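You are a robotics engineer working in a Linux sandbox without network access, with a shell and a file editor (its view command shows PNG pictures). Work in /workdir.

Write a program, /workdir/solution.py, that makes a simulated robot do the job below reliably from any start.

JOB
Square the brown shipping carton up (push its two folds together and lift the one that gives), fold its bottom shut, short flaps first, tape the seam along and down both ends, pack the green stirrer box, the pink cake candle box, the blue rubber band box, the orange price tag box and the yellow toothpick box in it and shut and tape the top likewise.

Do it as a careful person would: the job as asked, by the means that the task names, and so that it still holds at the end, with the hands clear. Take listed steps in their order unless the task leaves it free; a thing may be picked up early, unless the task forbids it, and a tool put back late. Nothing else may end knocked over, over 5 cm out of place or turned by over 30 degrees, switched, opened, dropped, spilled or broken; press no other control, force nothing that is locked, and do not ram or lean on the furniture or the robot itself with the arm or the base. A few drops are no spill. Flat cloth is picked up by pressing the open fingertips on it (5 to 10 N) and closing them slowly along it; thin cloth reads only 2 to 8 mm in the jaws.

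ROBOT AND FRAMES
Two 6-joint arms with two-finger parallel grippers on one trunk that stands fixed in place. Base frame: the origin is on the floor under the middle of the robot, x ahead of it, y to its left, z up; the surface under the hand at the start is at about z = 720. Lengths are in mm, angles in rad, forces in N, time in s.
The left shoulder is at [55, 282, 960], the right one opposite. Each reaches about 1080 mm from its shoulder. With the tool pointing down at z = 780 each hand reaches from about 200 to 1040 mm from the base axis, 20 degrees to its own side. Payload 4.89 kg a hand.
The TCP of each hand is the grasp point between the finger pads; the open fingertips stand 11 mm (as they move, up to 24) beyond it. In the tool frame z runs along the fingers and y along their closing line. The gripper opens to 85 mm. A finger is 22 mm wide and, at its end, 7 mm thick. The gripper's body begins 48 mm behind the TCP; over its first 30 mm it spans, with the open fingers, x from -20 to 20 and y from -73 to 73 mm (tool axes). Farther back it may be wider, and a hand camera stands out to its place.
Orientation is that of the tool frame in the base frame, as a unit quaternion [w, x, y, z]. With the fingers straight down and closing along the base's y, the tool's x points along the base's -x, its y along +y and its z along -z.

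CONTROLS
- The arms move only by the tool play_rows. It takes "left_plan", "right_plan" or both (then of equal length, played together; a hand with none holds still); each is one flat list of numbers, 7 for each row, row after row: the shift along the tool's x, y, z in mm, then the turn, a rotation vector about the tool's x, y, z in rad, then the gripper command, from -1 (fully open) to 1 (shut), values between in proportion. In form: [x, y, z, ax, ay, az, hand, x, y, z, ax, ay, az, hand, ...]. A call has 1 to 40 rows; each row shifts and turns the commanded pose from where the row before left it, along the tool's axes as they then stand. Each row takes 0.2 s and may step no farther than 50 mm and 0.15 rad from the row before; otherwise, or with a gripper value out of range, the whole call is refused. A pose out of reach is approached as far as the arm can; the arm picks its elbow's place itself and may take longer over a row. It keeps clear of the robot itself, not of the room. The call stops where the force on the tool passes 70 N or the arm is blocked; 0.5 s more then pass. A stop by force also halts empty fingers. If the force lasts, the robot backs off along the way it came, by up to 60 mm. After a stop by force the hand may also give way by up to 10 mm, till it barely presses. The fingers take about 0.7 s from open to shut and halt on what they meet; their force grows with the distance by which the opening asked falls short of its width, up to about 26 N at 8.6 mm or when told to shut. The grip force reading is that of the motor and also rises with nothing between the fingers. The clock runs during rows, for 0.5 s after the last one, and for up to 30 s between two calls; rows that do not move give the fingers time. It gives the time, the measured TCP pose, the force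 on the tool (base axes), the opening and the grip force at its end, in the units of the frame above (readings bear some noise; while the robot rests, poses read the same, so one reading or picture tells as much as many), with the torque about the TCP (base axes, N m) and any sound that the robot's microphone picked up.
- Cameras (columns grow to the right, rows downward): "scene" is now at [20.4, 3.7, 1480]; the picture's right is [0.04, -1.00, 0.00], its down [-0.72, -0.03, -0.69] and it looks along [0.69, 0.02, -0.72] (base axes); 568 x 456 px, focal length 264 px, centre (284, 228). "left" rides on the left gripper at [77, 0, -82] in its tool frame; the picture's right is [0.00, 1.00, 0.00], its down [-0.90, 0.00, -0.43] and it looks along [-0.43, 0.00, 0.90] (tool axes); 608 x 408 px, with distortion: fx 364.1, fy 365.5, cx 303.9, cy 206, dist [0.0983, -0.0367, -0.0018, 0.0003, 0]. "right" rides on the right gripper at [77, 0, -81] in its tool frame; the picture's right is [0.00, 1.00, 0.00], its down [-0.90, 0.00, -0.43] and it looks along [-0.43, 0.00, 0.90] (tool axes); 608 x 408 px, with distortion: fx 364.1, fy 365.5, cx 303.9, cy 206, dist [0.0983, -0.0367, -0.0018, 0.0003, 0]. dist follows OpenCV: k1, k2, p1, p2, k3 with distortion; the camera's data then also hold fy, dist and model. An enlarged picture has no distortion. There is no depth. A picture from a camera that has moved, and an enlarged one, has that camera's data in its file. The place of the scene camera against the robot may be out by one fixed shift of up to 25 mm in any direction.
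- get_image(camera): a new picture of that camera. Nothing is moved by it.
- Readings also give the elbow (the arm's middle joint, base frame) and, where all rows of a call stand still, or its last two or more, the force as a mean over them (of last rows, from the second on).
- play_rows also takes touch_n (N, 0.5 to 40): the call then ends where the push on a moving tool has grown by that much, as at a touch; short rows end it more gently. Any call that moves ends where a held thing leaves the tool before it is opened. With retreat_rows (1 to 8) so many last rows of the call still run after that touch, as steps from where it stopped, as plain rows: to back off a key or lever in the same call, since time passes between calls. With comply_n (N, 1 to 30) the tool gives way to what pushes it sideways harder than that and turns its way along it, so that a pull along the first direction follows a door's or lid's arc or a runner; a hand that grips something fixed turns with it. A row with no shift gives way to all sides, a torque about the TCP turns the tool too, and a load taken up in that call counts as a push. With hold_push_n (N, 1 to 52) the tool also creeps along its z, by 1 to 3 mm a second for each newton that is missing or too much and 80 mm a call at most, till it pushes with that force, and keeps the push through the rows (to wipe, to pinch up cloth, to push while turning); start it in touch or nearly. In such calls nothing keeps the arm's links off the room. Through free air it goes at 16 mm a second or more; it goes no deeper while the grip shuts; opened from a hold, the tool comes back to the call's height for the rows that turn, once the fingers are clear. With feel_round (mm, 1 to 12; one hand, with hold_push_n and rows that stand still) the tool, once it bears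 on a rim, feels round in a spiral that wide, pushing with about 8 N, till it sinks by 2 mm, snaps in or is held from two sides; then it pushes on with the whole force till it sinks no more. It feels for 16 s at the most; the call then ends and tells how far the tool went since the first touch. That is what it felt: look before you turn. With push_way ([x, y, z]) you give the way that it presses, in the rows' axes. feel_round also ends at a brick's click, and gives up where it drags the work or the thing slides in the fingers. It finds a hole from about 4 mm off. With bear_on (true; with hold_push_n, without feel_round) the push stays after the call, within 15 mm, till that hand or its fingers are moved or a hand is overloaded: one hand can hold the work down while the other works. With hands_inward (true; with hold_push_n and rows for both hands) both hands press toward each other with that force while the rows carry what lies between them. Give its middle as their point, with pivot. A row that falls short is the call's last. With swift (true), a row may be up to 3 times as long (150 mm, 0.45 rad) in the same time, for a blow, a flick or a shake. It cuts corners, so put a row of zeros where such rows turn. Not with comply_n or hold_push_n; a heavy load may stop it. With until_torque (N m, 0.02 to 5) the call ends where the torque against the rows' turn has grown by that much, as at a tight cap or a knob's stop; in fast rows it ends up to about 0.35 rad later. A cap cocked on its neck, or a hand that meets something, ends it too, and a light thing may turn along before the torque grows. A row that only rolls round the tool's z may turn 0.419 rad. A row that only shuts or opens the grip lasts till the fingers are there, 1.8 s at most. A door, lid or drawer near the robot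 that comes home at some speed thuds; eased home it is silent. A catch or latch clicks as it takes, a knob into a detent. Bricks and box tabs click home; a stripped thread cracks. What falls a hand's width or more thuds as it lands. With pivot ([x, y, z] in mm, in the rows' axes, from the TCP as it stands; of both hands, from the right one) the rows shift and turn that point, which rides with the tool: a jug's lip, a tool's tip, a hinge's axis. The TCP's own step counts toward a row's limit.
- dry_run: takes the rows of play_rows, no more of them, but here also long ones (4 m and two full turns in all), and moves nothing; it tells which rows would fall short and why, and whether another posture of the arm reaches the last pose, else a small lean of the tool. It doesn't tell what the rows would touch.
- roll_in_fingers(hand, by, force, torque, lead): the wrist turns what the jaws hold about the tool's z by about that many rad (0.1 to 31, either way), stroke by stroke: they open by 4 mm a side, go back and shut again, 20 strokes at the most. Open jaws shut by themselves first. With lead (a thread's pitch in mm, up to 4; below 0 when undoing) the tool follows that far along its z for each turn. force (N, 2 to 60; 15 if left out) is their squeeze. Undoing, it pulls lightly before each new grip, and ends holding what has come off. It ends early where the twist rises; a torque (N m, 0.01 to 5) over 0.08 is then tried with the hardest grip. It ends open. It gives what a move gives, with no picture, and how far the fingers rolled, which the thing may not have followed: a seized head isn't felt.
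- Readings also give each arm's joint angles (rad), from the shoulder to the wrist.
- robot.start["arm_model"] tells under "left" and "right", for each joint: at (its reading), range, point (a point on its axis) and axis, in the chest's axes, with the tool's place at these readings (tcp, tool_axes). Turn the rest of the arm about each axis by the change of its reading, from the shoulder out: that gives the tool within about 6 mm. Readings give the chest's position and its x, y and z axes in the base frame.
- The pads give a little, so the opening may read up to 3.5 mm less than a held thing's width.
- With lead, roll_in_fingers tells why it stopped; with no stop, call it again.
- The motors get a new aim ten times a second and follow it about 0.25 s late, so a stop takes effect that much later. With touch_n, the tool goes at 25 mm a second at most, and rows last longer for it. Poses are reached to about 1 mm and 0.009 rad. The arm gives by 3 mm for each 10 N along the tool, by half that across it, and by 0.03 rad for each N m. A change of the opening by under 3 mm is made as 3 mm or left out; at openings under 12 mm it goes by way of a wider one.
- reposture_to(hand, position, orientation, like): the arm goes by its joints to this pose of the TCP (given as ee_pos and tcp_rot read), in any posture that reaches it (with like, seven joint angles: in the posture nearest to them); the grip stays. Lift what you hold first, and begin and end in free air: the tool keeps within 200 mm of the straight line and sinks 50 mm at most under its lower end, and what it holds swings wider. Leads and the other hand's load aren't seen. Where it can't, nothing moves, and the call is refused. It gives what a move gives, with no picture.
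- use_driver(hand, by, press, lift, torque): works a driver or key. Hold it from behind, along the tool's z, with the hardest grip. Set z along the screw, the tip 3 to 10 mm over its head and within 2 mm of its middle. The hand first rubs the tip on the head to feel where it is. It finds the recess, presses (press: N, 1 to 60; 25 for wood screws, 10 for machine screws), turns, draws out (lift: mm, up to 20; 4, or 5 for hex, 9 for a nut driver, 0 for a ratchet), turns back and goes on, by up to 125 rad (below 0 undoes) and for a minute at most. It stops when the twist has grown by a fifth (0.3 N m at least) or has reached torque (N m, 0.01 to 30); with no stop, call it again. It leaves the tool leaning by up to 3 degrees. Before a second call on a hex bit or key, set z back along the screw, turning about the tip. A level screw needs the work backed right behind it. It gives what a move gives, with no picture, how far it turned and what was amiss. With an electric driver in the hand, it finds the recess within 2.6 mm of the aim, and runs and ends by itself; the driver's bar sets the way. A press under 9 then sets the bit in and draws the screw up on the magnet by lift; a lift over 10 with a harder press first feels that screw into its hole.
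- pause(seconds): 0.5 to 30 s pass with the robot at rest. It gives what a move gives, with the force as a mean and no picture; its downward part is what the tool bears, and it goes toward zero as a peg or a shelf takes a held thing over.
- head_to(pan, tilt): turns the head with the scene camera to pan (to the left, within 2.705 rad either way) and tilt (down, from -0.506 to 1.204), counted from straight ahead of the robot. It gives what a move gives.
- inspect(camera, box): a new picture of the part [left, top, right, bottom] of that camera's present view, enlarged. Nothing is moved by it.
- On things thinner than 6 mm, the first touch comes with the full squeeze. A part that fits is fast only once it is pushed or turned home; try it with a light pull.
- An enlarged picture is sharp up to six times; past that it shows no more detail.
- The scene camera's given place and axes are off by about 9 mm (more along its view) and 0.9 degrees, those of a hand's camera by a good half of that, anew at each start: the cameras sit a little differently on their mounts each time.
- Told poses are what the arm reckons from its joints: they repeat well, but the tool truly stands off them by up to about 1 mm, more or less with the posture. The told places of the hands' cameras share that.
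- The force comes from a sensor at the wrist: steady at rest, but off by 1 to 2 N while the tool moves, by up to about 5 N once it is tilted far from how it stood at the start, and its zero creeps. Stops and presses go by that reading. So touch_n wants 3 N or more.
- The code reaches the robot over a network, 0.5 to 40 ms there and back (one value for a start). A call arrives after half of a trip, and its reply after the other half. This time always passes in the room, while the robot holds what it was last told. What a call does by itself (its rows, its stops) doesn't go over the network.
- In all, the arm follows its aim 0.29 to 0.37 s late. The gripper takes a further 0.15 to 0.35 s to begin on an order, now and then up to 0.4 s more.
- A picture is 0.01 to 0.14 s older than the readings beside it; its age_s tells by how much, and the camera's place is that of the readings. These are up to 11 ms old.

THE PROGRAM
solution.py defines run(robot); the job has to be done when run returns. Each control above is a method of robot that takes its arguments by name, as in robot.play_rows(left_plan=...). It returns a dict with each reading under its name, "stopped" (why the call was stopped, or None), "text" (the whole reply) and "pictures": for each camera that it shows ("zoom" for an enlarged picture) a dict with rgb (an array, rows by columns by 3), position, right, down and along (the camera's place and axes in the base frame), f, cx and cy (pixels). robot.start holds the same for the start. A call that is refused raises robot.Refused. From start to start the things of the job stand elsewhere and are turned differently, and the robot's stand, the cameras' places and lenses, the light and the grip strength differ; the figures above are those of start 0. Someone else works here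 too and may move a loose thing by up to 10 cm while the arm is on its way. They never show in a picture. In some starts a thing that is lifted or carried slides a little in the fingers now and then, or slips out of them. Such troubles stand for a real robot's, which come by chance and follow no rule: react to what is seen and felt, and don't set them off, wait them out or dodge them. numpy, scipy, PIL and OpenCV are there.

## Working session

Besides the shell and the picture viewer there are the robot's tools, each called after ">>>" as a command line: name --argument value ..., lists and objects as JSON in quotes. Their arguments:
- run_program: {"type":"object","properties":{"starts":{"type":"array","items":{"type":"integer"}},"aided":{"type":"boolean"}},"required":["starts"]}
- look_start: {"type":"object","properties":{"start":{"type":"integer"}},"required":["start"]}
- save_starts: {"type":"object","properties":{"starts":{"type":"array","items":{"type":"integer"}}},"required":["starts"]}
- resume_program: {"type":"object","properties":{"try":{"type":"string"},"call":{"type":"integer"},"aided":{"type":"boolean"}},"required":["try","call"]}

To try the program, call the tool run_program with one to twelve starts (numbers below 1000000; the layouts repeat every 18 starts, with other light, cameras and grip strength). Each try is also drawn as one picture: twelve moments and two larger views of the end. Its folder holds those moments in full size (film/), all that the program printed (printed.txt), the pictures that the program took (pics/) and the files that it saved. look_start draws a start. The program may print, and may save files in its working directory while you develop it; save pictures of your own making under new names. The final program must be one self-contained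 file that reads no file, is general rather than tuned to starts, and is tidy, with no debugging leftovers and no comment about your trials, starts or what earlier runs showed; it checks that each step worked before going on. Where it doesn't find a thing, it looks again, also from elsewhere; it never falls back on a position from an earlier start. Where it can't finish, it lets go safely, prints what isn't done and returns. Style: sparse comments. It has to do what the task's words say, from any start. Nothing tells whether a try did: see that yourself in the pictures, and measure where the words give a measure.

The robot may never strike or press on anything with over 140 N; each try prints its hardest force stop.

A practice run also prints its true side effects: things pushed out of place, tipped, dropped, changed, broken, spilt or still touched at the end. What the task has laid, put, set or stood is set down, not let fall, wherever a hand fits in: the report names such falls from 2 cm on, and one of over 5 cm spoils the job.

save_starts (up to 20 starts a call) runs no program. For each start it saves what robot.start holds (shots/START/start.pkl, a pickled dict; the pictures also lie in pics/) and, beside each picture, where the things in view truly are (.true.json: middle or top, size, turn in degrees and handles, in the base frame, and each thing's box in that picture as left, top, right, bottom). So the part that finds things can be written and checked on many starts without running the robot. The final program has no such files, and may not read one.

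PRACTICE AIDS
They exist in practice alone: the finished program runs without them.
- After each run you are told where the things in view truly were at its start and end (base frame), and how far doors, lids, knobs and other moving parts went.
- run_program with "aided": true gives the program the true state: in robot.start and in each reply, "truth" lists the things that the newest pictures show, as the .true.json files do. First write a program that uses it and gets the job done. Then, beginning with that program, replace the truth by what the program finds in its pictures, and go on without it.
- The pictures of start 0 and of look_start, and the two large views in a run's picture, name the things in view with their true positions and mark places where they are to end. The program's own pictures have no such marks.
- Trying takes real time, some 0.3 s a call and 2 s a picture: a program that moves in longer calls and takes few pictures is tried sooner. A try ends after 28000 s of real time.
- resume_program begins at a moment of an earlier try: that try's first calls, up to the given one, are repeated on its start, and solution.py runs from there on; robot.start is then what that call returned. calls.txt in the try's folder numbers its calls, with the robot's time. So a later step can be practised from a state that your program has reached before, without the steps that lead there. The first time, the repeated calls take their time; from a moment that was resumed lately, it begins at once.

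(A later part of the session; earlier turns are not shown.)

View /tmp/m.png

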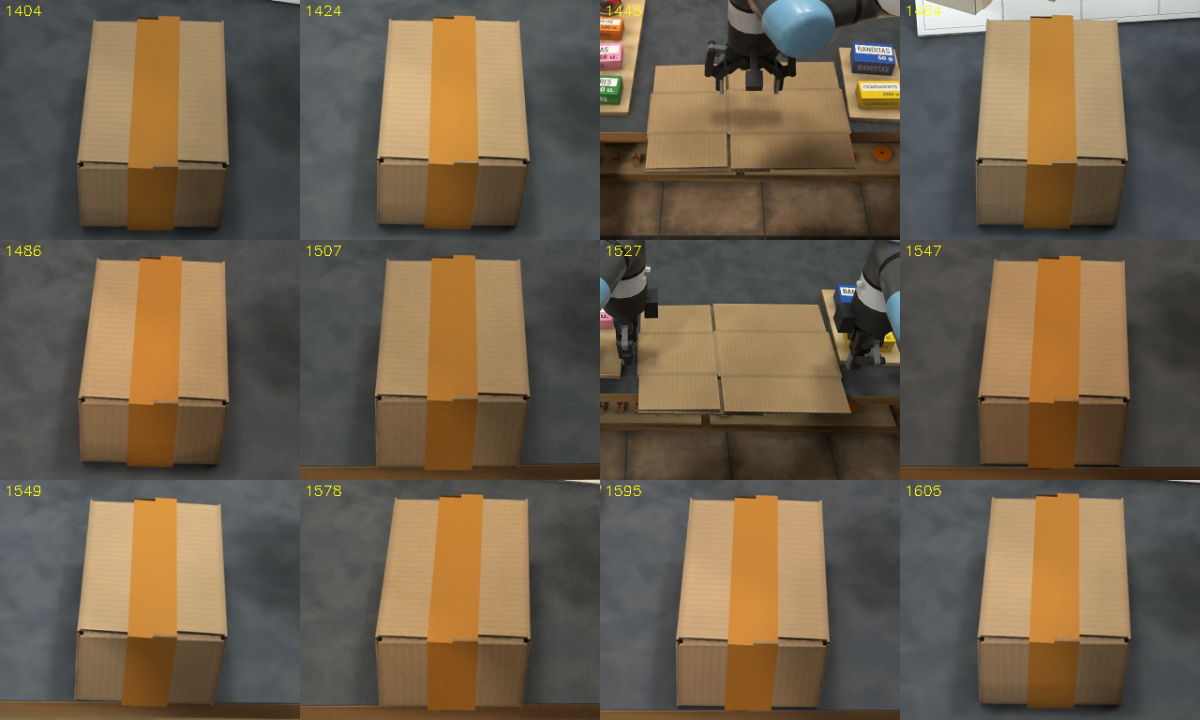

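>>> run_program --starts '[1638,1657,1676,1695,1714,1733,1752,1771,1790,1809,1833,1847]'

```text
start 1638: the program ran to its end; ended at 583 s after 378 calls; force stops 0; side effects: none; picture: runs/044_start1638/film.png
truly, at the start (base frame, mm): brown shipping carton middle [739.0, 10.0, 722.0], turned -96.0 degrees; green stirrer box middle [625.0, 222.0, 747.0], turned -92.0 degrees; brown shipping carton inside top [695.0, 14.0, 793.0], turned -96.0 degrees; pink cake candle box middle [710.0, 222.0, 745.0], turned -86.0 degrees; blue rubber band box middle [755.0, -306.0, 749.0], turned -96.0 degrees; orange price tag box middle [792.0, 222.0, 746.0], turned -93.0 degrees; yellow toothpick box middle [665.0, -302.0, 747.0], turned -90.0 degrees; brown shipping carton right bottom flap middle [640.0, -156.0, 724.0], turned to -0.0 degrees (shut 90.0, open 0.0); brown shipping carton back bottom flap middle [640.0, -121.0, 731.0], turned to 0.0 degrees (shut 90.0, open 0.0); short goods board middle [713.0, -304.0, 726.0], turned -93.0 degrees; long goods board middle [750.0, 222.0, 730.0], turned -90.0 degrees; brown shipping carton right wall middle [722.0, -165.0, 724.0], turned to 2.0 degrees (shut 90.0, open 0.0); brown shipping carton back wall middle [726.0, -129.0, 731.0], turned to 178.0 degrees (shut 90.0, open 0.0); rubber ball middle [875.0, 222.0, 754.0], turned -90.0 degrees; brown shipping carton left bottom flap middle [661.0, 53.0, 728.0], turned to 0.0 degrees (shut 90.0, open 0.0); brown shipping carton left wall middle [743.0, 45.0, 728.0], turned to 2.0 degrees (shut 90.0, open 0.0)
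truly, at the end (base frame, mm): brown shipping carton middle [692.0, 22.0, 772.0], turned -3.0 degrees; green stirrer box middle [738.0, -51.0, 742.0], turned -93.0 degrees; brown shipping carton front top flap middle [690.0, -14.0, 823.0], turned to 90.3 degrees (shut 90.0, open 0.0); long goods board middle [750.0, 222.0, 730.0], turned -90.0 degrees; short goods board middle [713.0, -304.0, 726.0], turned -93.0 degrees; brown shipping carton left top flap middle [621.0, -45.0, 819.0], turned to 90.0 degrees (shut 90.0, open 0.0); brown shipping carton right top flap middle [763.0, -55.0, 819.0], turned to 90.0 degrees (shut 90.0, open 0.0); red tape gun middle [766.0, -493.0, 749.0], turned -8.0 degrees; brown shipping carton back top flap middle [693.0, -86.0, 823.0], turned to 90.2 degrees (shut 90.0, open 0.0); rubber ball middle [875.0, 222.0, 754.0], turned -90.0 degrees; brown shipping carton left wall middle [585.0, -45.0, 772.0], turned to 87.3 degrees (shut 90.0, open 0.0); brown shipping carton right wall middle [799.0, -56.0, 772.0], turned to 87.3 degrees (shut 90.0, open 0.0); brown shipping carton back wall middle [691.0, -122.0, 772.0], turned to 92.7 degrees (shut 90.0, open 0.0); brown shipping carton left bottom flap middle [621.0, -45.0, 725.0], turned to 89.7 degrees (shut 90.0, open 0.0); brown shipping carton back bottom flap middle [693.0, -86.0, 722.0], turned to 90.0 degrees (shut 90.0, open 0.0); shipping carton leaflet middle [1066.0, -131.0, 853.0], turned -103.0 degrees
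truly, parts that move: brown shipping carton right bottom flap turns from 90 (shut) to 0 (open) degrees: -0 at the start, -0 to 91.3 on the way, 89.7 at the end; brown shipping carton back bottom flap turns from 90 (shut) to 0 (open) degrees: 0 at the start, 0 to 90.4 on the way, 90 at the end; brown shipping carton right wall turns from 90 (shut) to 0 (open) degrees: 2 at the start, 2 to 134.7 on the way, 87.3 at the end; brown shipping carton back wall turns from 90 (shut) to 0 (open) degrees: 178 at the start, 45.3 to 178 on the way, 92.7 at the end; brown shipping carton left bottom flap turns from 90 (shut) to 0 (open) degrees: 0 at the start, 0 to 91.3 on the way, 89.7 at the end; brown shipping carton left wall turns from 90 (shut) to 0 (open) degrees: 2 at the start, 2 to 134.7 on the way, 87.3 at the end; brown shipping carton front bottom flap turns from 90 (shut) to 0 (open) degrees: 0 at the start, 0 to 90.3 on the way, 90 at the end; brown shipping carton right top flap turns from 90 (shut) to 0 (open) degrees: -0 at the start, -0 to 90.4 on the way, 90 at the end
The carton is packed, shut and taped.

start 1657: the program ran to its end; ended at 626 s after 386 calls; force stops 0; side effects: none; picture: runs/044_start1657/film.png
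truly, at the start (base frame, mm): brown shipping carton middle [808.0, -48.0, 722.0], turned -91.0 degrees; green stirrer box middle [722.0, 189.0, 747.0], turned -95.0 degrees; brown shipping carton inside top [764.0, -47.0, 793.0], turned -91.0 degrees; pink cake candle box middle [807.0, 184.0, 745.0], turned -89.0 degrees; blue rubber band box middle [836.0, -373.0, 749.0], turned -100.0 degrees; orange price tag box middle [950.0, 115.0, 746.0], turned 2.0 degrees; yellow toothpick box middle [747.0, -362.0, 747.0], turned -94.0 degrees; brown shipping carton right bottom flap middle [723.0, -222.0, 724.0], turned to -0.0 degrees (shut 90.0, open 0.0); brown shipping carton back bottom flap middle [719.0, -186.0, 731.0], turned to 0.0 degrees (shut 90.0, open 0.0); long goods board middle [846.0, 181.0, 730.0], turned -93.0 degrees; short goods board middle [795.0, -368.0, 726.0], turned -97.0 degrees; brown shipping carton back wall middle [806.0, -188.0, 731.0], turned to 178.0 degrees (shut 90.0, open 0.0); brown shipping carton left bottom flap middle [727.0, -11.0, 728.0], turned to 0.0 degrees (shut 90.0, open 0.0)
truly, at the end (base frame, mm): brown shipping carton middle [755.0, -32.0, 772.0], turned -4.0 degrees; green stirrer box middle [802.0, -107.0, 742.0], turned -94.0 degrees; brown shipping carton front top flap middle [753.0, -68.0, 823.0], turned to 90.3 degrees (shut 90.0, open 0.0); short goods board middle [795.0, -368.0, 726.0], turned -97.0 degrees; brown shipping carton left top flap middle [682.0, -97.0, 819.0], turned to 90.0 degrees (shut 90.0, open 0.0); long goods board middle [846.0, 181.0, 730.0], turned -93.0 degrees; brown shipping carton right top flap middle [824.0, -111.0, 819.0], turned to 90.0 degrees (shut 90.0, open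 0.0); red tape gun middle [849.0, -529.0, 749.0], turned -7.0 degrees; brown shipping carton back top flap middle [754.0, -140.0, 823.0], turned to 90.2 degrees (shut 90.0, open 0.0); brown shipping carton front bottom flap middle [753.0, -68.0, 722.0], turned to 90.0 degrees (shut 90.0, open 0.0); brown shipping carton left wall middle [647.0, -96.0, 772.0], turned to 87.3 degrees (shut 90.0, open 0.0); brown shipping carton back wall middle [751.0, -176.0, 772.0], turned to 92.7 degrees (shut 90.0, open 0.0); brown shipping carton right wall middle [860.0, -112.0, 772.0], turned to 87.3 degrees (shut 90.0, open 0.0); rubber ball middle [971.0, 174.0, 754.0], turned -93.0 degrees; brown shipping carton left bottom flap middle [682.0, -97.0, 725.0], turned to 89.7 degrees (shut 90.0, open 0.0); brown shipping carton back bottom flap middle [754.0, -140.0, 722.0], turned to 90.0 degrees (shut 90.0, open 0.0)
truly, parts that move: brown shipping carton right bottom flap turns from 90 (shut) to 0 (open) degrees: -0 at the start, -0 to 91.4 on the way, 89.7 at the end; brown shipping carton back bottom flap turns from 90 (shut) to 0 (open) degrees: 0 at the start, 0 to 90.4 on the way, 90 at the end; brown shipping carton back wall turns from 90 (shut) to 0 (open) degrees: 178 at the start, 45.7 to 178 on the way, 92.7 at the end; brown shipping carton left bottom flap turns from 90 (shut) to 0 (open) degrees: 0 at the start, 0 to 91.3 on the way, 89.7 at the end; brown shipping carton left wall turns from 90 (shut) to 0 (open) degrees: 2 at the start, 2 to 134.3 on the way, 87.3 at the end; brown shipping carton left top flap turns from 90 (shut) to 0 (open) degrees: 0 at the start, 0 to 90.8 on the way, 90 at the end; brown shipping carton front bottom flap turns from 90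 (shut) to 0 (open) degrees: 0 at the start, 0 to 90.3 on the way, 90 at the end; brown shipping carton back top flap turns from 90 (shut) to 0 (open) degrees: 0 at the start, -95.7 to 90.4 on the way, 90.2 at the end
The carton is packed, shut and taped.

start 1676: the program ran to its end; ended at 618 s after 387 calls; force stops 0; side effects: none; picture: runs/044_start1676/film.png
truly, at the start (base frame, mm): brown shipping carton middle [763.0, 9.0, 722.0], turned -90.0 degrees; green stirrer box middle [623.0, 222.0, 747.0], turned -94.0 degrees; brown shipping carton inside top [718.0, 9.0, 793.0], turned -90.0 degrees; pink cake candle box middle [708.0, 219.0, 745.0], turned -88.0 degrees; blue rubber band box middle [718.0, -304.0, 749.0], turned -91.0 degrees; orange price tag box middle [862.0, 269.0, 746.0], turned 177.0 degrees; yellow toothpick box middle [628.0, -307.0, 747.0], turned -85.0 degrees; brown shipping carton back bottom flap middle [676.0, -131.0, 731.0], turned to 0.0 degrees (shut 90.0, open 0.0); short goods board middle [676.0, -306.0, 726.0], turned -88.0 degrees; brown shipping carton left bottom flap middle [680.0, 45.0, 728.0], turned to 0.0 degrees (shut 90.0, open 0.0); long goods board middle [748.0, 217.0, 730.0], turned -92.0 degrees; brown shipping carton front bottom flap middle [676.0, 9.0, 722.0], turned to 0.0 degrees (shut 90.0, open 0.0); brown shipping carton back wall middle [762.0, -131.0, 731.0], turned to 178.0 degrees (shut 90.0, open 0.0); brown shipping carton left wall middle [763.0, 44.0, 728.0], turned to 2.0 degrees (shut 90.0, open 0.0); rubber ball middle [873.0, 212.0, 754.0], turned -92.0 degrees
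truly, at the end (base frame, mm): brown shipping carton middle [691.0, 20.0, 772.0], turned -3.0 degrees; brown shipping carton front top flap middle [689.0, -16.0, 823.0], turned to 90.3 degrees (shut 90.0, open 0.0); long goods board middle [748.0, 217.0, 730.0], turned -92.0 degrees; short goods board middle [676.0, -306.0, 726.0], turned -88.0 degrees; brown shipping carton left top flap middle [619.0, -47.0, 819.0], turned to 90.0 degrees (shut 90.0, open 0.0); red tape gun middle [766.0, -488.0, 749.0], turned -6.0 degrees; brown shipping carton right top flap middle [761.0, -57.0, 819.0], turned to 90.0 degrees (shut 90.0, open 0.0); rubber ball middle [873.0, 212.0, 754.0], turned -92.0 degrees; brown shipping carton back top flap middle [692.0, -89.0, 823.0], turned to 90.2 degrees (shut 90.0, open 0.0); brown shipping carton left wall middle [583.0, -47.0, 772.0], turned to 87.3 degrees (shut 90.0, open 0.0); brown shipping carton right wall middle [797.0, -58.0, 772.0], turned to 87.3 degrees (shut 90.0, open 0.0); brown shipping carton back wall middle [690.0, -124.0, 772.0], turned to 92.7 degrees (shut 90.0, open 0.0); brown shipping carton left bottom flap middle [619.0, -47.0, 725.0], turned to 89.7 degrees (shut 90.0, open 0.0); brown shipping carton back bottom flap middle [692.0, -89.0, 722.0], turned to 90.0 degrees (shut 90.0, open 0.0)
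truly, parts that move: brown shipping carton back bottom flap turns from 90 (shut) to 0 (open) degrees: 0 at the start, 0 to 90.4 on the way, 90 at the end; brown shipping carton left bottom flap turns from 90 (shut) to 0 (open) degrees: 0 at the start, 0 to 92.5 on the way, 89.7 at the end; brown shipping carton front bottom flap turns from 90 (shut) to 0 (open) degrees: 0 at the start, 0 to 90.3 on the way, 90 at the end; brown shipping carton back wall turns from 90 (shut) to 0 (open) degrees: 178 at the start, 45.4 to 178 on the way, 92.7 at the end; brown shipping carton left wall turns from 90 (shut) to 0 (open) degrees: 2 at the start, 2 to 134.6 on the way, 87.3 at the end; brown shipping carton right bottom flap turns from 90 (shut) to 0 (open) degrees: -0 at the start, -0 to 91.1 on the way, 89.7 at the end; brown shipping carton left top flap turns from 90 (shut) to 0 (open) degrees: 0 at the start, 0 to 90 on the way, 90 at the end; brown shipping carton right wall turns from 90 (shut) to 0 (open) degrees: 2 at the start, 2 to 134.6 on the way, 87.3 at the end
The carton is packed, shut and taped.

start 1695: the program ran to its end; ended at 607 s after 377 calls; force stops 0; side effects: none; picture: runs/044_start1695/film.png
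truly, at the start (base frame, mm): brown shipping carton middle [736.0, 7.0, 722.0], turned -92.0 degrees; green stirrer box middle [618.0, 225.0, 747.0], turned -96.0 degrees; brown shipping carton inside top [691.0, 8.0, 793.0], turned -92.0 degrees; pink cake candle box middle [702.0, 219.0, 745.0], turned -90.0 degrees; blue rubber band box middle [711.0, -306.0, 749.0], turned -87.0 degrees; orange price tag box middle [809.0, 297.0, 744.0], turned -56.0 degrees; yellow toothpick box middle [622.0, -316.0, 747.0], turned -81.0 degrees; brown shipping carton back bottom flap middle [645.0, -131.0, 731.0], turned to 0.0 degrees (shut 90.0, open 0.0); short goods board middle [670.0, -311.0, 726.0], turned -84.0 degrees; long goods board middle [742.0, 217.0, 730.0], turned -94.0 degrees; brown shipping carton back wall middle [731.0, -133.0, 731.0], turned to 178.0 degrees (shut 90.0, open 0.0); rubber ball middle [867.0, 208.0, 754.0], turned -94.0 degrees; brown shipping carton left bottom flap middle [654.0, 44.0, 728.0], turned to 0.0 degrees (shut 90.0, open 0.0); brown shipping carton left wall middle [737.0, 42.0, 728.0], turned to 2.0 degrees (shut 90.0, open 0.0); brown shipping carton front bottom flap middle [649.0, 9.0, 722.0], turned to 0.0 degrees (shut 90.0, open 0.0); brown shipping carton back top flap middle [818.0, -136.0, 731.0], turned to 0.0 degrees (shut 90.0, open 0.0)
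truly, at the end (base frame, mm): brown shipping carton middle [694.0, 14.0, 772.0], turned -4.0 degrees; brown shipping carton front top flap middle [691.0, -21.0, 823.0], turned to 90.3 degrees (shut 90.0, open 0.0); long goods board middle [742.0, 217.0, 730.0], turned -94.0 degrees; short goods board middle [670.0, -311.0, 726.0], turned -84.0 degrees; brown shipping carton left top flap middle [621.0, -51.0, 819.0], turned to 90.0 degrees (shut 90.0, open 0.0); red tape gun middle [762.0, -492.0, 749.0], turned -5.0 degrees; brown shipping carton right top flap middle [763.0, -64.0, 819.0], turned to 90.0 degrees (shut 90.0, open 0.0); rubber ball middle [867.0, 208.0, 754.0], turned -94.0 degrees; brown shipping carton back top flap middle [692.0, -94.0, 823.0], turned to 90.2 degrees (shut 90.0, open 0.0); brown shipping carton left wall middle [585.0, -50.0, 772.0], turned to 87.3 degrees (shut 90.0, open 0.0); brown shipping carton right wall middle [798.0, -66.0, 772.0], turned to 87.3 degrees (shut 90.0, open 0.0); brown shipping carton back wall middle [690.0, -129.0, 772.0], turned to 92.7 degrees (shut 90.0, open 0.0); brown shipping carton left bottom flap middle [621.0, -51.0, 725.0], turned to 89.7 degrees (shut 90.0, open 0.0); brown shipping carton back bottom flap middle [692.0, -94.0, 722.0], turned to 90.0 degrees (shut 90.0, open 0.0); shipping carton leaflet middle [1063.0, -200.0, 853.0], turned -97.0 degrees
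truly, parts that move: brown shipping carton back bottom flap turns from 90 (shut) to 0 (open) degrees: 0 at the start, 0 to 90.4 on the way, 90 at the end; brown shipping carton back wall turns from 90 (shut) to 0 (open) degrees: 178 at the start, 45.2 to 178 on the way, 92.7 at the end; brown shipping carton left bottom flap turns from 90 (shut) to 0 (open) degrees: 0 at the start, 0 to 91.2 on the way, 89.7 at the end; brown shipping carton left wall turns from 90 (shut) to 0 (open) degrees: 2 at the start, 2 to 134.8 on the way, 87.3 at the end; brown shipping carton front bottom flap turns from 90 (shut) to 0 (open) degrees: 0 at the start, 0 to 90.2 on the way, 90 at the end; brown shipping carton back top flap turns from 90 (shut) to 0 (open) degrees: 0 at the start, -95.3 to 90.3 on the way, 90.2 at the end; brown shipping carton right bottom flap turns from 90 (shut) to 0 (open) degrees: -0 at the start, -0 to 91.1 on the way, 89.7 at the end; brown shipping carton left top flap turns from 90 (shut) to 0 (open) degrees: 0 at the start, 0 to 90 on the way, 90 at the end
The carton is packed, shut and taped.

start 1714: the program ran to its end; ended at 601 s after 375 calls; force stops 0; side effects: none; picture: runs/044_start1714/film.png
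truly, at the start (base frame, mm): brown shipping carton middle [849.0, -99.0, 722.0], turned -93.0 degrees; green stirrer box middle [709.0, 123.0, 747.0], turned -94.0 degrees; brown shipping carton inside top [805.0, -96.0, 793.0], turned -93.0 degrees; pink cake candle box middle [794.0, 120.0, 745.0], turned -88.0 degrees; blue rubber band box middle [828.0, -400.0, 749.0], turned -95.0 degrees; orange price tag box middle [875.0, 71.0, 746.0], turned -115.0 degrees; yellow toothpick box middle [739.0, -396.0, 747.0], turned -89.0 degrees; brown shipping carton back bottom flap middle [754.0, -234.0, 731.0], turned to 0.0 degrees (shut 90.0, open 0.0); short goods board middle [787.0, -398.0, 726.0], turned -92.0 degrees; brown shipping carton back wall middle [841.0, -239.0, 731.0], turned to 178.0 degrees (shut 90.0, open 0.0); long goods board middle [834.0, 118.0, 730.0], turned -92.0 degrees; brown shipping carton front bottom flap middle [763.0, -94.0, 722.0], turned to 0.0 degrees (shut 90.0, open 0.0); brown shipping carton left bottom flap middle [769.0, -59.0, 728.0], turned to 0.0 degrees (shut 90.0, open 0.0); brown shipping carton back top flap middle [927.0, -244.0, 731.0], turned to 0.0 degrees (shut 90.0, open 0.0); red tape gun middle [849.0, -576.0, 749.0], turned 4.0 degrees; brown shipping carton left wall middle [851.0, -64.0, 728.0], turned to 2.0 degrees (shut 90.0, open 0.0)
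truly, at the end (base frame, mm): brown shipping carton middle [753.0, -46.0, 772.0], turned -3.0 degrees; brown shipping carton front top flap middle [751.0, -82.0, 823.0], turned to 90.3 degrees (shut 90.0, open 0.0); long goods board middle [834.0, 118.0, 730.0], turned -92.0 degrees; short goods board middle [787.0, -398.0, 726.0], turned -92.0 degrees; brown shipping carton left top flap middle [681.0, -112.0, 819.0], turned to 90.0 degrees (shut 90.0, open 0.0); red tape gun middle [852.0, -589.0, 749.0], turned -8.0 degrees; brown shipping carton right top flap middle [823.0, -124.0, 819.0], turned to 90.0 degrees (shut 90.0, open 0.0); brown shipping carton back top flap middle [753.0, -154.0, 823.0], turned to 90.2 degrees (shut 90.0, open 0.0); brown shipping carton front bottom flap middle [751.0, -82.0, 722.0], turned to 90.0 degrees (shut 90.0, open 0.0); rubber ball middle [959.0, 114.0, 754.0], turned -92.0 degrees; brown shipping carton left wall middle [645.0, -112.0, 772.0], turned to 87.3 degrees (shut 90.0, open 0.0); brown shipping carton right wall middle [858.0, -124.0, 772.0], turned to 87.3 degrees (shut 90.0, open 0.0); brown shipping carton back wall middle [751.0, -190.0, 772.0], turned to 92.7 degrees (shut 90.0, open 0.0); shipping carton leaflet middle [1162.0, -298.0, 853.0], turned -99.0 degrees
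truly, parts that move: brown shipping carton back bottom flap turns from 90 (shut) to 0 (open) degrees: 0 at the start, 0 to 90.4 on the way, 90 at the end; brown shipping carton back wall turns from 90 (shut) to 0 (open) degrees: 178 at the start, 45 to 178 on the way, 92.7 at the end; brown shipping carton front bottom flap turns from 90 (shut) to 0 (open) degrees: 0 at the start, 0 to 90.3 on the way, 90 at the end; brown shipping carton left bottom flap turns from 90 (shut) to 0 (open) degrees: 0 at the start, 0 to 91.7 on the way, 89.7 at the end; brown shipping carton back top flap turns from 90 (shut) to 0 (open) degrees: 0 at the start, -95.7 to 90.3 on the way, 90.2 at the end; brown shipping carton left wall turns from 90 (shut) to 0 (open) degrees: 2 at the start, 2 to 135 on the way, 87.3 at the end; brown shipping carton right bottom flap turns from 90 (shut) to 0 (open) degrees: -0 at the start, -0 to 92.3 on the way, 89.7 at the end; brown shipping carton right top flap turns from 90 (shut) to 0 (open) degrees: -0 at the start, -0 to 90 on the way, 90 at the end
The carton is packed, shut and taped.

start 1733: the program ran to its end; ended at 601 s after 382 calls; force stops 0; side effects: none; picture: runs/044_start1733/film.png
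truly, at the start (base frame, mm): brown shipping carton middle [754.0, 24.0, 722.0], turned -88.0 degrees; green stirrer box middle [675.0, 222.0, 747.0], turned -92.0 degrees; brown shipping carton inside top [710.0, 22.0, 793.0], turned -88.0 degrees; pink cake candle box middle [760.0, 222.0, 745.0], turned -86.0 degrees; blue rubber band box middle [753.0, -305.0, 749.0], turned -96.0 degrees; orange price tag box middle [842.0, 222.0, 746.0], turned -93.0 degrees; yellow toothpick box middle [663.0, -301.0, 747.0], turned -90.0 degrees; brown shipping carton back bottom flap middle [672.0, -119.0, 731.0], turned to 0.0 degrees (shut 90.0, open 0.0); brown shipping carton right bottom flap middle [677.0, -154.0, 724.0], turned to -0.0 degrees (shut 90.0, open 0.0); short goods board middle [711.0, -303.0, 726.0], turned -93.0 degrees; long goods board middle [800.0, 222.0, 730.0], turned -90.0 degrees; brown shipping carton back wall middle [759.0, -116.0, 731.0], turned to 178.0 degrees (shut 90.0, open 0.0); brown shipping carton front bottom flap middle [668.0, 21.0, 722.0], turned to 0.0 degrees (shut 90.0, open 0.0); brown shipping carton left bottom flap middle [671.0, 56.0, 728.0], turned to 0.0 degrees (shut 90.0, open 0.0); rubber ball middle [925.0, 222.0, 754.0], turned -90.0 degrees; brown shipping carton back top flap middle [845.0, -113.0, 731.0], turned to 0.0 degrees (shut 90.0, open 0.0)
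truly, at the end (base frame, mm): brown shipping carton middle [706.0, 19.0, 772.0], turned -3.0 degrees; brown shipping carton front top flap middle [704.0, -17.0, 823.0], turned to 90.3 degrees (shut 90.0, open 0.0); long goods board middle [800.0, 222.0, 730.0], turned -90.0 degrees; short goods board middle [711.0, -303.0, 726.0], turned -93.0 degrees; brown shipping carton left top flap middle [635.0, -48.0, 819.0], turned to 90.0 degrees (shut 90.0, open 0.0); red tape gun middle [818.0, -491.0, 749.0], turned -6.0 degrees; brown shipping carton right top flap middle [777.0, -58.0, 819.0], turned to 90.0 degrees (shut 90.0, open 0.0); brown shipping carton back top flap middle [707.0, -89.0, 823.0], turned to 90.2 degrees (shut 90.0, open 0.0); brown shipping carton front bottom flap middle [704.0, -17.0, 722.0], turned to 90.0 degrees (shut 90.0, open 0.0); brown shipping carton left wall middle [599.0, -48.0, 772.0], turned to 87.3 degrees (shut 90.0, open 0.0); brown shipping carton right wall middle [812.0, -58.0, 772.0], turned to 87.3 degrees (shut 90.0, open 0.0); rubber ball middle [925.0, 222.0, 754.0], turned -90.0 degrees; brown shipping carton left bottom flap middle [635.0, -48.0, 725.0], turned to 89.7 degrees (shut 90.0, open 0.0); brown shipping carton back wall middle [706.0, -125.0, 772.0], turned to 92.7 degrees (shut 90.0, open 0.0); brown shipping carton back bottom flap middle [707.0, -89.0, 722.0], turned to 90.0 degrees (shut 90.0, open 0.0)
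truly, parts that move: brown shipping carton back bottom flap turns from 90 (shut) to 0 (open) degrees: 0 at the start, 0 to 90.4 on the way, 90 at the end; brown shipping carton right bottom flap turns from 90 (shut) to 0 (open) degrees: -0 at the start, -0 to 90.8 on the way, 89.7 at the end; brown shipping carton back wall turns from 90 (shut) to 0 (open) degrees: 178 at the start, 45.5 to 178 on the way, 92.7 at the end; brown shipping carton front bottom flap turns from 90 (shut) to 0 (open) degrees: 0 at the start, 0 to 90.3 on the way, 90 at the end; brown shipping carton left bottom flap turns from 90 (shut) to 0 (open) degrees: 0 at the start, 0 to 92.4 on the way, 89.7 at the end; brown shipping carton back top flap turns from 90 (shut) to 0 (open) degrees: 0 at the start, -96.9 to 90.3 on the way, 90.2 at the end; brown shipping carton left wall turns from 90 (shut) to 0 (open) degrees: 2 at the start, 2 to 134.5 on the way, 87.3 at the end; brown shipping carton left top flap turns from 90 (shut) to 0 (open) degrees: 0 at the start, 0 to 90 on the way, 90 at the end
The carton is packed, shut and taped.

start 1752: the program ran to its end; ended at 603 s after 388 calls; force stops 0; side effects: none; picture: runs/044_start1752/film.png
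truly, at the start (base frame, mm): brown shipping carton middle [703.0, -7.0, 722.0], turned -96.0 degrees; green stirrer box middle [615.0, 234.0, 747.0], turned 109.0 degrees; brown shipping carton inside top [659.0, -2.0, 793.0], turned -96.0 degrees; pink cake candle box middle [697.0, 256.0, 745.0], turned -86.0 degrees; blue rubber band box middle [747.0, -319.0, 749.0], turned -90.0 degrees; orange price tag box middle [774.0, 188.0, 746.0], turned 87.0 degrees; yellow toothpick box middle [657.0, -324.0, 747.0], turned -84.0 degrees; short goods board middle [705.0, -321.0, 726.0], turned -87.0 degrees; red tape gun middle [760.0, -473.0, 749.0], turned 10.0 degrees; brown shipping carton right wall middle [683.0, -181.0, 724.0], turned to 2.0 degrees (shut 90.0, open 0.0); brown shipping carton right top flap middle [765.0, -190.0, 724.0], turned to -0.0 degrees (shut 90.0, open 0.0); brown shipping carton back wall middle [687.0, -146.0, 731.0], turned to 178.0 degrees (shut 90.0, open 0.0); brown shipping carton back top flap middle [773.0, -156.0, 731.0], turned to 0.0 degrees (shut 90.0, open 0.0); brown shipping carton right bottom flap middle [601.0, -172.0, 724.0], turned to -0.0 degrees (shut 90.0, open 0.0); brown shipping carton back bottom flap middle [601.0, -136.0, 731.0], turned to 0.0 degrees (shut 90.0, open 0.0); long goods board middle [752.0, 211.0, 730.0], turned -86.0 degrees
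truly, at the end (base frame, mm): brown shipping carton middle [692.0, 10.0, 772.0], turned -5.0 degrees; brown shipping carton front top flap middle [689.0, -26.0, 823.0], turned to 90.3 degrees (shut 90.0, open 0.0); short goods board middle [705.0, -321.0, 726.0], turned -87.0 degrees; long goods board middle [752.0, 211.0, 730.0], turned -86.0 degrees; brown shipping carton left top flap middle [618.0, -54.0, 819.0], turned to 90.0 degrees (shut 90.0, open 0.0); red tape gun middle [767.0, -490.0, 749.0], turned -6.0 degrees; brown shipping carton right top flap middle [760.0, -69.0, 819.0], turned to 90.0 degrees (shut 90.0, open 0.0); brown shipping carton back top flap middle [689.0, -98.0, 823.0], turned to 90.2 degrees (shut 90.0, open 0.0); rubber ball middle [877.0, 219.0, 754.0], turned -86.0 degrees; brown shipping carton left wall middle [583.0, -53.0, 772.0], turned to 87.3 degrees (shut 90.0, open 0.0); brown shipping carton back wall middle [686.0, -134.0, 772.0], turned to 92.7 degrees (shut 90.0, open 0.0); brown shipping carton right wall middle [796.0, -71.0, 772.0], turned to 87.3 degrees (shut 90.0, open 0.0); brown shipping carton left bottom flap middle [618.0, -54.0, 725.0], turned to 89.7 degrees (shut 90.0, open 0.0); brown shipping carton back bottom flap middle [689.0, -98.0, 722.0], turned to 90.0 degrees (shut 90.0, open 0.0); shipping carton leaflet middle [996.0, -116.0, 853.0], turned -85.0 degrees
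truly, parts that move: brown shipping carton right wall turns from 90 (shut) to 0 (open) degrees: 2 at the start, 2 to 134.6 on the way, 87.3 at the end; brown shipping carton right top flap turns from 90 (shut) to 0 (open) degrees: -0 at the start, -0 to 91.7 on the way, 90 at the end; brown shipping carton back wall turns from 90 (shut) to 0 (open) degrees: 178 at the start, 45.4 to 178 on the way, 92.7 at the end; brown shipping carton back top flap turns from 90 (shut) to 0 (open) degrees: 0 at the start, -96.2 to 90.3 on the way, 90.2 at the end; brown shipping carton right bottom flap turns from 90 (shut) to 0 (open) degrees: -0 at the start, -0 to 91.6 on the way, 89.7 at the end; brown shipping carton back bottom flap turns from 90 (shut) to 0 (open) degrees: 0 at the start, 0 to 90.4 on the way, 90 at the end; brown shipping carton left wall turns from 90 (shut) to 0 (open) degrees: 2 at the start, 2 to 134.6 on the way, 87.3 at the end; brown shipping carton left bottom flap turns from 90 (shut) to 0 (open) degrees: 0 at the start, 0 to 92.6 on the way, 89.7 at the end
The carton is packed, shut and taped.

start 1771: the program ran to its end; ended at 605 s after 381 calls; force stops 0; side effects: none; picture: runs/044_start1771/film.png
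truly, at the start (base frame, mm): brown shipping carton middle [780.0, 2.0, 722.0], turned -90.0 degrees; green stirrer box middle [668.0, 237.0, 747.0], turned -95.0 degrees; brown shipping carton inside top [735.0, 2.0, 793.0], turned -90.0 degrees; pink cake candle box middle [753.0, 232.0, 745.0], turned -89.0 degrees; blue rubber band box middle [789.0, -304.0, 749.0], turned -86.0 degrees; orange price tag box middle [826.0, 173.0, 746.0], turned 111.0 degrees; yellow toothpick box middle [699.0, -315.0, 747.0], turned -80.0 degrees; long goods board middle [793.0, 229.0, 730.0], turned -93.0 degrees; short goods board middle [747.0, -309.0, 726.0], turned -83.0 degrees; brown shipping carton right bottom flap middle [698.0, -173.0, 724.0], turned to -0.0 degrees (shut 90.0, open 0.0); brown shipping carton right wall middle [780.0, -173.0, 724.0], turned to 2.0 degrees (shut 90.0, open 0.0); brown shipping carton back bottom flap middle [694.0, -138.0, 731.0], turned to 0.0 degrees (shut 90.0, open 0.0); red tape gun middle [803.0, -489.0, 749.0], turned 9.0 degrees; brown shipping carton back wall middle [780.0, -138.0, 731.0], turned to 178.0 degrees (shut 90.0, open 0.0); rubber ball middle [918.0, 222.0, 754.0], turned -93.0 degrees; brown shipping carton right top flap middle [862.0, -173.0, 724.0], turned to -0.0 degrees (shut 90.0, open 0.0)
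truly, at the end (base frame, mm): brown shipping carton middle [705.0, 21.0, 772.0], turned -2.0 degrees; brown shipping carton front top flap middle [704.0, -15.0, 823.0], turned to 90.3 degrees (shut 90.0, open 0.0); short goods board middle [747.0, -309.0, 726.0], turned -83.0 degrees; long goods board middle [793.0, 229.0, 730.0], turned -93.0 degrees; brown shipping carton left top flap middle [634.0, -47.0, 819.0], turned to 90.0 degrees (shut 90.0, open 0.0); red tape gun middle [808.0, -505.0, 749.0], turned -7.0 degrees; brown shipping carton right top flap middle [777.0, -55.0, 819.0], turned to 90.0 degrees (shut 90.0, open 0.0); brown shipping carton back top flap middle [707.0, -87.0, 823.0], turned to 90.2 degrees (shut 90.0, open 0.0); brown shipping carton front bottom flap middle [704.0, -15.0, 722.0], turned to 90.0 degrees (shut 90.0, open 0.0); brown shipping carton left wall middle [599.0, -47.0, 772.0], turned to 87.3 degrees (shut 90.0, open 0.0); rubber ball middle [918.0, 222.0, 754.0], turned -93.0 degrees; brown shipping carton right wall middle [812.0, -55.0, 772.0], turned to 87.3 degrees (shut 90.0, open 0.0); brown shipping carton left bottom flap middle [634.0, -47.0, 725.0], turned to 89.7 degrees (shut 90.0, open 0.0); brown shipping carton back wall middle [706.0, -123.0, 772.0], turned to 92.7 degrees (shut 90.0, open 0.0); brown shipping carton back bottom flap middle [707.0, -87.0, 722.0], turned to 90.0 degrees (shut 90.0, open 0.0)
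truly, parts that move: brown shipping carton right bottom flap turns from 90 (shut) to 0 (open) degrees: -0 at the start, -0 to 91.2 on the way, 89.7 at the end; brown shipping carton right wall turns from 90 (shut) to 0 (open) degrees: 2 at the start, 2 to 135 on the way, 87.3 at the end; brown shipping carton back bottom flap turns from 90 (shut) to 0 (open) degrees: 0 at the start, 0 to 90.4 on the way, 90 at the end; brown shipping carton back wall turns from 90 (shut) to 0 (open) degrees: 178 at the start, 45 to 178 on the way, 92.7 at the end; brown shipping carton right top flap turns from 90 (shut) to 0 (open) degrees: -0 at the start, -0 to 90.5 on the way, 90 at the end; brown shipping carton left bottom flap turns from 90 (shut) to 0 (open) degrees: 0 at the start, 0 to 92.1 on the way, 89.7 at the end; brown shipping carton left wall turns from 90 (shut) to 0 (open) degrees: 2 at the start, 2 to 135 on the way, 87.3 at the end; brown shipping carton front bottom flap turns from 90 (shut) to 0 (open) degrees: 0 at the start, 0 to 90.3 on the way, 90 at the end
The carton is packed, shut and taped.

start 1790: the program ran to its end; ended at 599 s after 380 calls; force stops 0; side effects: none; picture: runs/044_start1790/film.png
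truly, at the start (base frame, mm): brown shipping carton middle [812.0, -48.0, 722.0], turned -99.0 degrees; green stirrer box middle [661.0, 172.0, 747.0], turned -95.0 degrees; brown shipping carton inside top [768.0, -40.0, 793.0], turned -99.0 degrees; pink cake candle box middle [745.0, 168.0, 745.0], turned -89.0 degrees; blue rubber band box middle [816.0, -357.0, 749.0], turned -97.0 degrees; orange price tag box middle [826.0, 216.0, 746.0], turned 113.0 degrees; yellow toothpick box middle [726.0, -352.0, 747.0], turned -91.0 degrees; long goods board middle [785.0, 166.0, 730.0], turned -93.0 degrees; brown shipping carton left bottom flap middle [736.0, 0.0, 728.0], turned to 0.0 degrees (shut 90.0, open 0.0); rubber ball middle [910.0, 160.0, 754.0], turned -93.0 degrees; brown shipping carton front bottom flap middle [726.0, -34.0, 722.0], turned to 0.0 degrees (shut 90.0, open 0.0); brown shipping carton back bottom flap middle [704.0, -172.0, 731.0], turned to 0.0 degrees (shut 90.0, open 0.0); brown shipping carton left wall middle [817.0, -13.0, 728.0], turned to 2.0 degrees (shut 90.0, open 0.0); brown shipping carton back wall middle [789.0, -186.0, 731.0], turned to 178.0 degrees (shut 90.0, open 0.0); brown shipping carton left top flap middle [899.0, -26.0, 728.0], turned to 0.0 degrees (shut 90.0, open 0.0); short goods board middle [774.0, -355.0, 726.0], turned -94.0 degrees
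truly, at the end (base frame, mm): brown shipping carton middle [705.0, -33.0, 772.0], turned -3.0 degrees; brown shipping carton front top flap middle [703.0, -68.0, 823.0], turned to 90.3 degrees (shut 90.0, open 0.0); short goods board middle [774.0, -355.0, 726.0], turned -94.0 degrees; long goods board middle [785.0, 166.0, 730.0], turned -93.0 degrees; brown shipping carton left top flap middle [634.0, -100.0, 819.0], turned to 90.0 degrees (shut 90.0, open 0.0); brown shipping carton right top flap middle [776.0, -109.0, 819.0], turned to 90.0 degrees (shut 90.0, open 0.0); red tape gun middle [798.0, -534.0, 749.0], turned -7.0 degrees; brown shipping carton back top flap middle [707.0, -141.0, 823.0], turned to 90.2 degrees (shut 90.0, open 0.0); brown shipping carton front bottom flap middle [703.0, -68.0, 722.0], turned to 90.0 degrees (shut 90.0, open 0.0); rubber ball middle [910.0, 160.0, 754.0], turned -93.0 degrees; brown shipping carton left wall middle [598.0, -100.0, 772.0], turned to 87.3 degrees (shut 90.0, open 0.0); brown shipping carton back wall middle [705.0, -177.0, 772.0], turned to 92.7 degrees (shut 90.0, open 0.0); brown shipping carton right wall middle [812.0, -109.0, 772.0], turned to 87.3 degrees (shut 90.0, open 0.0); brown shipping carton back bottom flap middle [707.0, -141.0, 722.0], turned to 90.0 degrees (shut 90.0, open 0.0); shipping carton leaflet middle [1144.0, -231.0, 853.0], turned -105.0 degrees
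truly, parts that move: brown shipping carton left bottom flap turns from 90 (shut) to 0 (open) degrees: 0 at the start, 0 to 93.1 on the way, 89.7 at the end; brown shipping carton front bottom flap turns from 90 (shut) to 0 (open) degrees: 0 at the start, 0 to 90.3 on the way, 90 at the end; brown shipping carton back bottom flap turns from 90 (shut) to 0 (open) degrees: 0 at the start, 0 to 90.4 on the way, 90 at the end; brown shipping carton left wall turns from 90 (shut) to 0 (open) degrees: 2 at the start, 2 to 134.4 on the way, 87.3 at the end; brown shipping carton back wall turns from 90 (shut) to 0 (open) degrees: 178 at the start, 45.6 to 178 on the way, 92.7 at the end; brown shipping carton left top flap turns from 90 (shut) to 0 (open) degrees: 0 at the start, 0 to 90.5 on the way, 90 at the end; brown shipping carton right bottom flap turns from 90 (shut) to 0 (open) degrees: -0 at the start, -0 to 92.2 on the way, 89.7 at the end; brown shipping carton right wall turns from 90 (shut) to 0 (open) degrees: 2 at the start, 2 to 134.4 on the way, 87.3 at the end
The carton is packed, shut and taped.

start 1809: the program ran to its end; ended at 601 s after 369 calls; force stops 0; side effects: none; picture: runs/044_start1809/film.png
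truly, at the start (base frame, mm): green stirrer box middle [713.0, 224.0, 747.0], turned -96.0 degrees; brown shipping carton inside top [730.0, 7.0, 793.0], turned -83.0 degrees; pink cake candle box middle [810.0, 222.0, 745.0], turned -86.0 degrees; blue rubber band box middle [827.0, -320.0, 749.0], turned -97.0 degrees; orange price tag box middle [897.0, 172.0, 746.0], turned 52.0 degrees; yellow toothpick box middle [737.0, -314.0, 747.0], turned -91.0 degrees; lid right corner tab middle [337.0, 638.0, 645.0], turned to -0.0 degrees (shut 85.0, open 0.0); lid right corner tab middle [338.0, 636.0, 639.0], turned to -0.0 degrees (shut 85.0, open 0.0); lid front flap middle [481.0, 642.0, 644.0], turned to 16.5 degrees (shut 74.0, open 0.0); lid right corner tab middle [335.0, 638.0, 634.0], turned to -0.0 degrees (shut 85.0, open 0.0); lid front flap middle [482.0, 640.0, 639.0], turned to 9.6 degrees (shut 74.0, open 0.0); lid right corner tab middle [333.0, 637.0, 631.0], turned to -0.0 degrees (shut 85.0, open 0.0); lid front flap middle [480.0, 640.0, 634.0], turned to 4.6 degrees (shut 74.0, open 0.0); lid right corner tab middle [332.0, 636.0, 625.0], turned to 0.1 degrees (shut 85.0, open 0.0); lid front flap middle [478.0, 639.0, 630.0], turned to 2.5 degrees (shut 74.0, open 0.0); brown shipping carton back bottom flap middle [706.0, -137.0, 731.0], turned to 0.0 degrees (shut 90.0, open 0.0)
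truly, at the end (base frame, mm): brown shipping carton middle [752.0, 16.0, 772.0], turned -3.0 degrees; brown shipping carton front top flap middle [750.0, -19.0, 823.0], turned to 90.3 degrees (shut 90.0, open 0.0); short goods board middle [785.0, -317.0, 726.0], turned -94.0 degrees; long goods board middle [850.0, 222.0, 730.0], turned -90.0 degrees; brown shipping carton left top flap middle [680.0, -50.0, 819.0], turned to 90.0 degrees (shut 90.0, open 0.0); red tape gun middle [867.0, -503.0, 749.0], turned -1.0 degrees; brown shipping carton right top flap middle [823.0, -61.0, 819.0], turned to 90.0 degrees (shut 90.0, open 0.0); brown shipping carton back top flap middle [753.0, -92.0, 823.0], turned to 90.2 degrees (shut 90.0, open 0.0); brown shipping carton front bottom flap middle [750.0, -19.0, 722.0], turned to 90.0 degrees (shut 90.0, open 0.0); brown shipping carton left wall middle [645.0, -50.0, 772.0], turned to 87.3 degrees (shut 90.0, open 0.0); brown shipping carton right wall middle [858.0, -61.0, 772.0], turned to 87.3 degrees (shut 90.0, open 0.0); rubber ball middle [975.0, 222.0, 754.0], turned -90.0 degrees; brown shipping carton left bottom flap middle [680.0, -50.0, 725.0], turned to 89.7 degrees (shut 90.0, open 0.0); brown shipping carton back wall middle [751.0, -127.0, 772.0], turned to 92.7 degrees (shut 90.0, open 0.0); brown shipping carton back bottom flap middle [753.0, -92.0, 722.0], turned to 90.0 degrees (shut 90.0, open 0.0)
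truly, parts that move: lid right corner tab turns from 85 (shut) to 0 (open) degrees: -0 at the start, -0 to -0 on the way, -0 at the end; lid right corner tab turns from 85 (shut) to 0 (open) degrees: -0 at the start, -0 to -0 on the way, -0 at the end; lid front flap turns from 74 (shut) to 0 (open) degrees: 16.5 at the start, 16.5 to 16.5 on the way, 16.5 at the end; lid right corner tab turns from 85 (shut) to 0 (open) degrees: -0 at the start, -0 to -0 on the way, -0 at the end; lid front flap turns from 74 (shut) to 0 (open) degrees: 9.6 at the start, 9.6 to 9.6 on the way, 9.6 at the end; lid right corner tab turns from 85 (shut) to 0 (open) degrees: -0 at the start, -0 to -0 on the way, -0 at the end; lid front flap turns from 74 (shut) to 0 (open) degrees: 4.6 at the start, 4.6 to 4.6 on the way, 4.6 at the end; lid right corner tab turns from 85 (shut) to 0 (open) degrees: 0.1 at the start, 0.1 to 0.1 on the way, 0.1 at the end
The carton is packed, shut and taped.

start 1833: the program ran to its end; ended at 612 s after 383 calls; force stops 0; side effects: none; picture: runs/044_start1833/film.png
truly, at the start (base frame, mm): brown shipping carton middle [762.0, -97.0, 722.0], turned -96.0 degrees; green stirrer box middle [609.0, 152.0, 747.0], turned -104.0 degrees; brown shipping carton inside top [718.0, -93.0, 793.0], turned -96.0 degrees; pink cake candle box middle [707.0, 113.0, 745.0], turned -88.0 degrees; blue rubber band box middle [745.0, -402.0, 749.0], turned -95.0 degrees; orange price tag box middle [789.0, 110.0, 746.0], turned -95.0 degrees; yellow toothpick box middle [655.0, -398.0, 747.0], turned -89.0 degrees; long goods board middle [747.0, 112.0, 730.0], turned -92.0 degrees; rubber ball middle [872.0, 107.0, 754.0],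 turned -92.0 degrees; short goods board middle [703.0, -401.0, 726.0], turned -92.0 degrees; brown shipping carton back bottom flap middle [662.0, -228.0, 731.0], turned to 0.0 degrees (shut 90.0, open 0.0); brown shipping carton back wall middle [748.0, -237.0, 731.0], turned to 178.0 degrees (shut 90.0, open 0.0); brown shipping carton back top flap middle [834.0, -245.0, 731.0], turned to 0.0 degrees (shut 90.0, open 0.0); brown shipping carton left bottom flap middle [684.0, -54.0, 728.0], turned to 0.0 degrees (shut 90.0, open 0.0); brown shipping carton left wall middle [766.0, -62.0, 728.0], turned to 2.0 degrees (shut 90.0, open 0.0); red tape gun middle [760.0, -573.0, 749.0], turned 10.0 degrees
truly, at the end (base frame, mm): brown shipping carton middle [691.0, -46.0, 772.0], turned -2.0 degrees; brown shipping carton front top flap middle [689.0, -81.0, 823.0], turned to 90.3 degrees (shut 90.0, open 0.0); long goods board middle [747.0, 112.0, 730.0], turned -92.0 degrees; short goods board middle [703.0, -401.0, 726.0], turned -92.0 degrees; brown shipping carton left top flap middle [620.0, -113.0, 819.0], turned to 90.0 degrees (shut 90.0, open 0.0); brown shipping carton right top flap middle [762.0, -122.0, 819.0], turned to 90.0 degrees (shut 90.0, open 0.0); red tape gun middle [785.0, -590.0, 749.0], turned -6.0 degrees; rubber ball middle [872.0, 107.0, 754.0], turned -92.0 degrees; brown shipping carton back top flap middle [693.0, -154.0, 823.0], turned to 90.2 degrees (shut 90.0, open 0.0); brown shipping carton front bottom flap middle [689.0, -81.0, 722.0], turned to 90.0 degrees (shut 90.0, open 0.0); brown shipping carton left wall middle [584.0, -113.0, 772.0], turned to 87.3 degrees (shut 90.0, open 0.0); brown shipping carton right wall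 middle [798.0, -122.0, 772.0], turned to 87.3 degrees (shut 90.0, open 0.0); brown shipping carton back wall middle [691.0, -189.0, 772.0], turned to 92.7 degrees (shut 90.0, open 0.0)
truly, parts that move: brown shipping carton back bottom flap turns from 90 (shut) to 0 (open) degrees: 0 at the start, 0 to 90.3 on the way, 90 at the end; brown shipping carton back wall turns from 90 (shut) to 0 (open) degrees: 178 at the start, 45.5 to 178 on the way, 92.7 at the end; brown shipping carton back top flap turns from 90 (shut) to 0 (open) degrees: 0 at the start, -96.3 to 90.4 on the way, 90.2 at the end; brown shipping carton left bottom flap turns from 90 (shut) to 0 (open) degrees: 0 at the start, 0 to 90.7 on the way, 89.7 at the end; brown shipping carton left wall turns from 90 (shut) to 0 (open) degrees: 2 at the start, 2 to 134.5 on the way, 87.3 at the end; brown shipping carton right bottom flap turns from 90 (shut) to 0 (open) degrees: -0 at the start, -0 to 90.8 on the way, 89.7 at the end; brown shipping carton front bottom flap turns from 90 (shut) to 0 (open) degrees: 0 at the start, 0 to 90.3 on the way, 90 at the end; brown shipping carton right wall turns from 90 (shut) to 0 (open) degrees: 2 at the start, 2 to 134.5 on the way, 87.3 at the end
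The carton is packed, shut and taped.

start 1847: the program ran to its end; ended at 599 s after 367 calls; force stops 0; side effects: none; picture: runs/044_start1847/film.png
truly, at the start (base frame, mm): brown shipping carton middle [780.0, 2.0, 722.0], turned -90.0 degrees; green stirrer box middle [672.0, 233.0, 747.0], turned -99.0 degrees; brown shipping carton inside top [735.0, 2.0, 793.0], turned -90.0 degrees; pink cake candle box middle [756.0, 223.0, 745.0], turned -93.0 degrees; blue rubber band box middle [810.0, -313.0, 749.0], turned -100.0 degrees; orange price tag box middle [861.0, 296.0, 744.0], turned -93.0 degrees; yellow toothpick box middle [721.0, -302.0, 747.0], turned -94.0 degrees; short goods board middle [768.0, -308.0, 726.0], turned -97.0 degrees; brown shipping carton right bottom flap middle [698.0, -173.0, 724.0], turned to -0.0 degrees (shut 90.0, open 0.0); brown shipping carton back bottom flap middle [694.0, -138.0, 731.0], turned to 0.0 degrees (shut 90.0, open 0.0); brown shipping carton right wall middle [780.0, -173.0, 724.0], turned to 2.0 degrees (shut 90.0, open 0.0); red tape gun middle [808.0, -478.0, 749.0], turned 11.0 degrees; brown shipping carton back wall middle [780.0, -138.0, 731.0], turned to 178.0 degrees (shut 90.0, open 0.0); brown shipping carton right top flap middle [862.0, -173.0, 724.0], turned to -0.0 degrees (shut 90.0, open 0.0); long goods board middle [796.0, 218.0, 730.0], turned -97.0 degrees; brown shipping carton back top flap middle [866.0, -138.0, 731.0], turned to 0.0 degrees (shut 90.0, open 0.0)
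truly, at the end (base frame, mm): brown shipping carton middle [708.0, 18.0, 772.0], turned -4.0 degrees; brown shipping carton front top flap middle [705.0, -18.0, 823.0], turned to 90.3 degrees (shut 90.0, open 0.0); short goods board middle [768.0, -308.0, 726.0], turned -97.0 degrees; long goods board middle [796.0, 218.0, 730.0], turned -97.0 degrees; brown shipping carton left top flap middle [635.0, -48.0, 819.0], turned to 90.0 degrees (shut 90.0, open 0.0); red tape gun middle [815.0, -495.0, 749.0], turned -5.0 degrees; brown shipping carton right top flap middle [777.0, -60.0, 819.0], turned to 90.0 degrees (shut 90.0, open 0.0); brown shipping carton back top flap middle [707.0, -90.0, 823.0], turned to 90.2 degrees (shut 90.0, open 0.0); brown shipping carton front bottom flap middle [705.0, -18.0, 722.0], turned to 90.0 degrees (shut 90.0, open 0.0); brown shipping carton left wall middle [600.0, -47.0, 772.0], turned to 87.3 degrees (shut 90.0, open 0.0); rubber ball middle [920.0, 204.0, 754.0], turned -97.0 degrees; brown shipping carton right wall middle [813.0, -61.0, 772.0], turned to 87.3 degrees (shut 90.0, open 0.0); brown shipping carton back wall middle [705.0, -126.0, 772.0], turned to 92.7 degrees (shut 90.0, open 0.0); brown shipping carton back bottom flap middle [707.0, -90.0, 722.0], turned to 90.0 degrees (shut 90.0, open 0.0)
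truly, parts that move: brown shipping carton right bottom flap turns from 90 (shut) to 0 (open) degrees: -0 at the start, -0 to 91.3 on the way, 89.7 at the end; brown shipping carton back bottom flap turns from 90 (shut) to 0 (open) degrees: 0 at the start, 0 to 90.4 on the way, 90 at the end; brown shipping carton right wall turns from 90 (shut) to 0 (open) degrees: 2 at the start, 2 to 134.8 on the way, 87.3 at the end; brown shipping carton back wall turns from 90 (shut) to 0 (open) degrees: 178 at the start, 45.2 to 178 on the way, 92.7 at the end; brown shipping carton right top flap turns from 90 (shut) to 0 (open) degrees: -0 at the start, -0 to 91.1 on the way, 90 at the end; brown shipping carton back top flap turns from 90 (shut) to 0 (open) degrees: 0 at the start, -93.9 to 90.3 on the way, 90.2 at the end; brown shipping carton left bottom flap turns from 90 (shut) to 0 (open) degrees: 0 at the start, 0 to 92.9 on the way, 89.7 at the end; brown shipping carton left wall turns from 90 (shut) to 0 (open) degrees: 2 at the start, 2 to 134.8 on the way, 87.3 at the end
The carton is packed, shut and taped.
```

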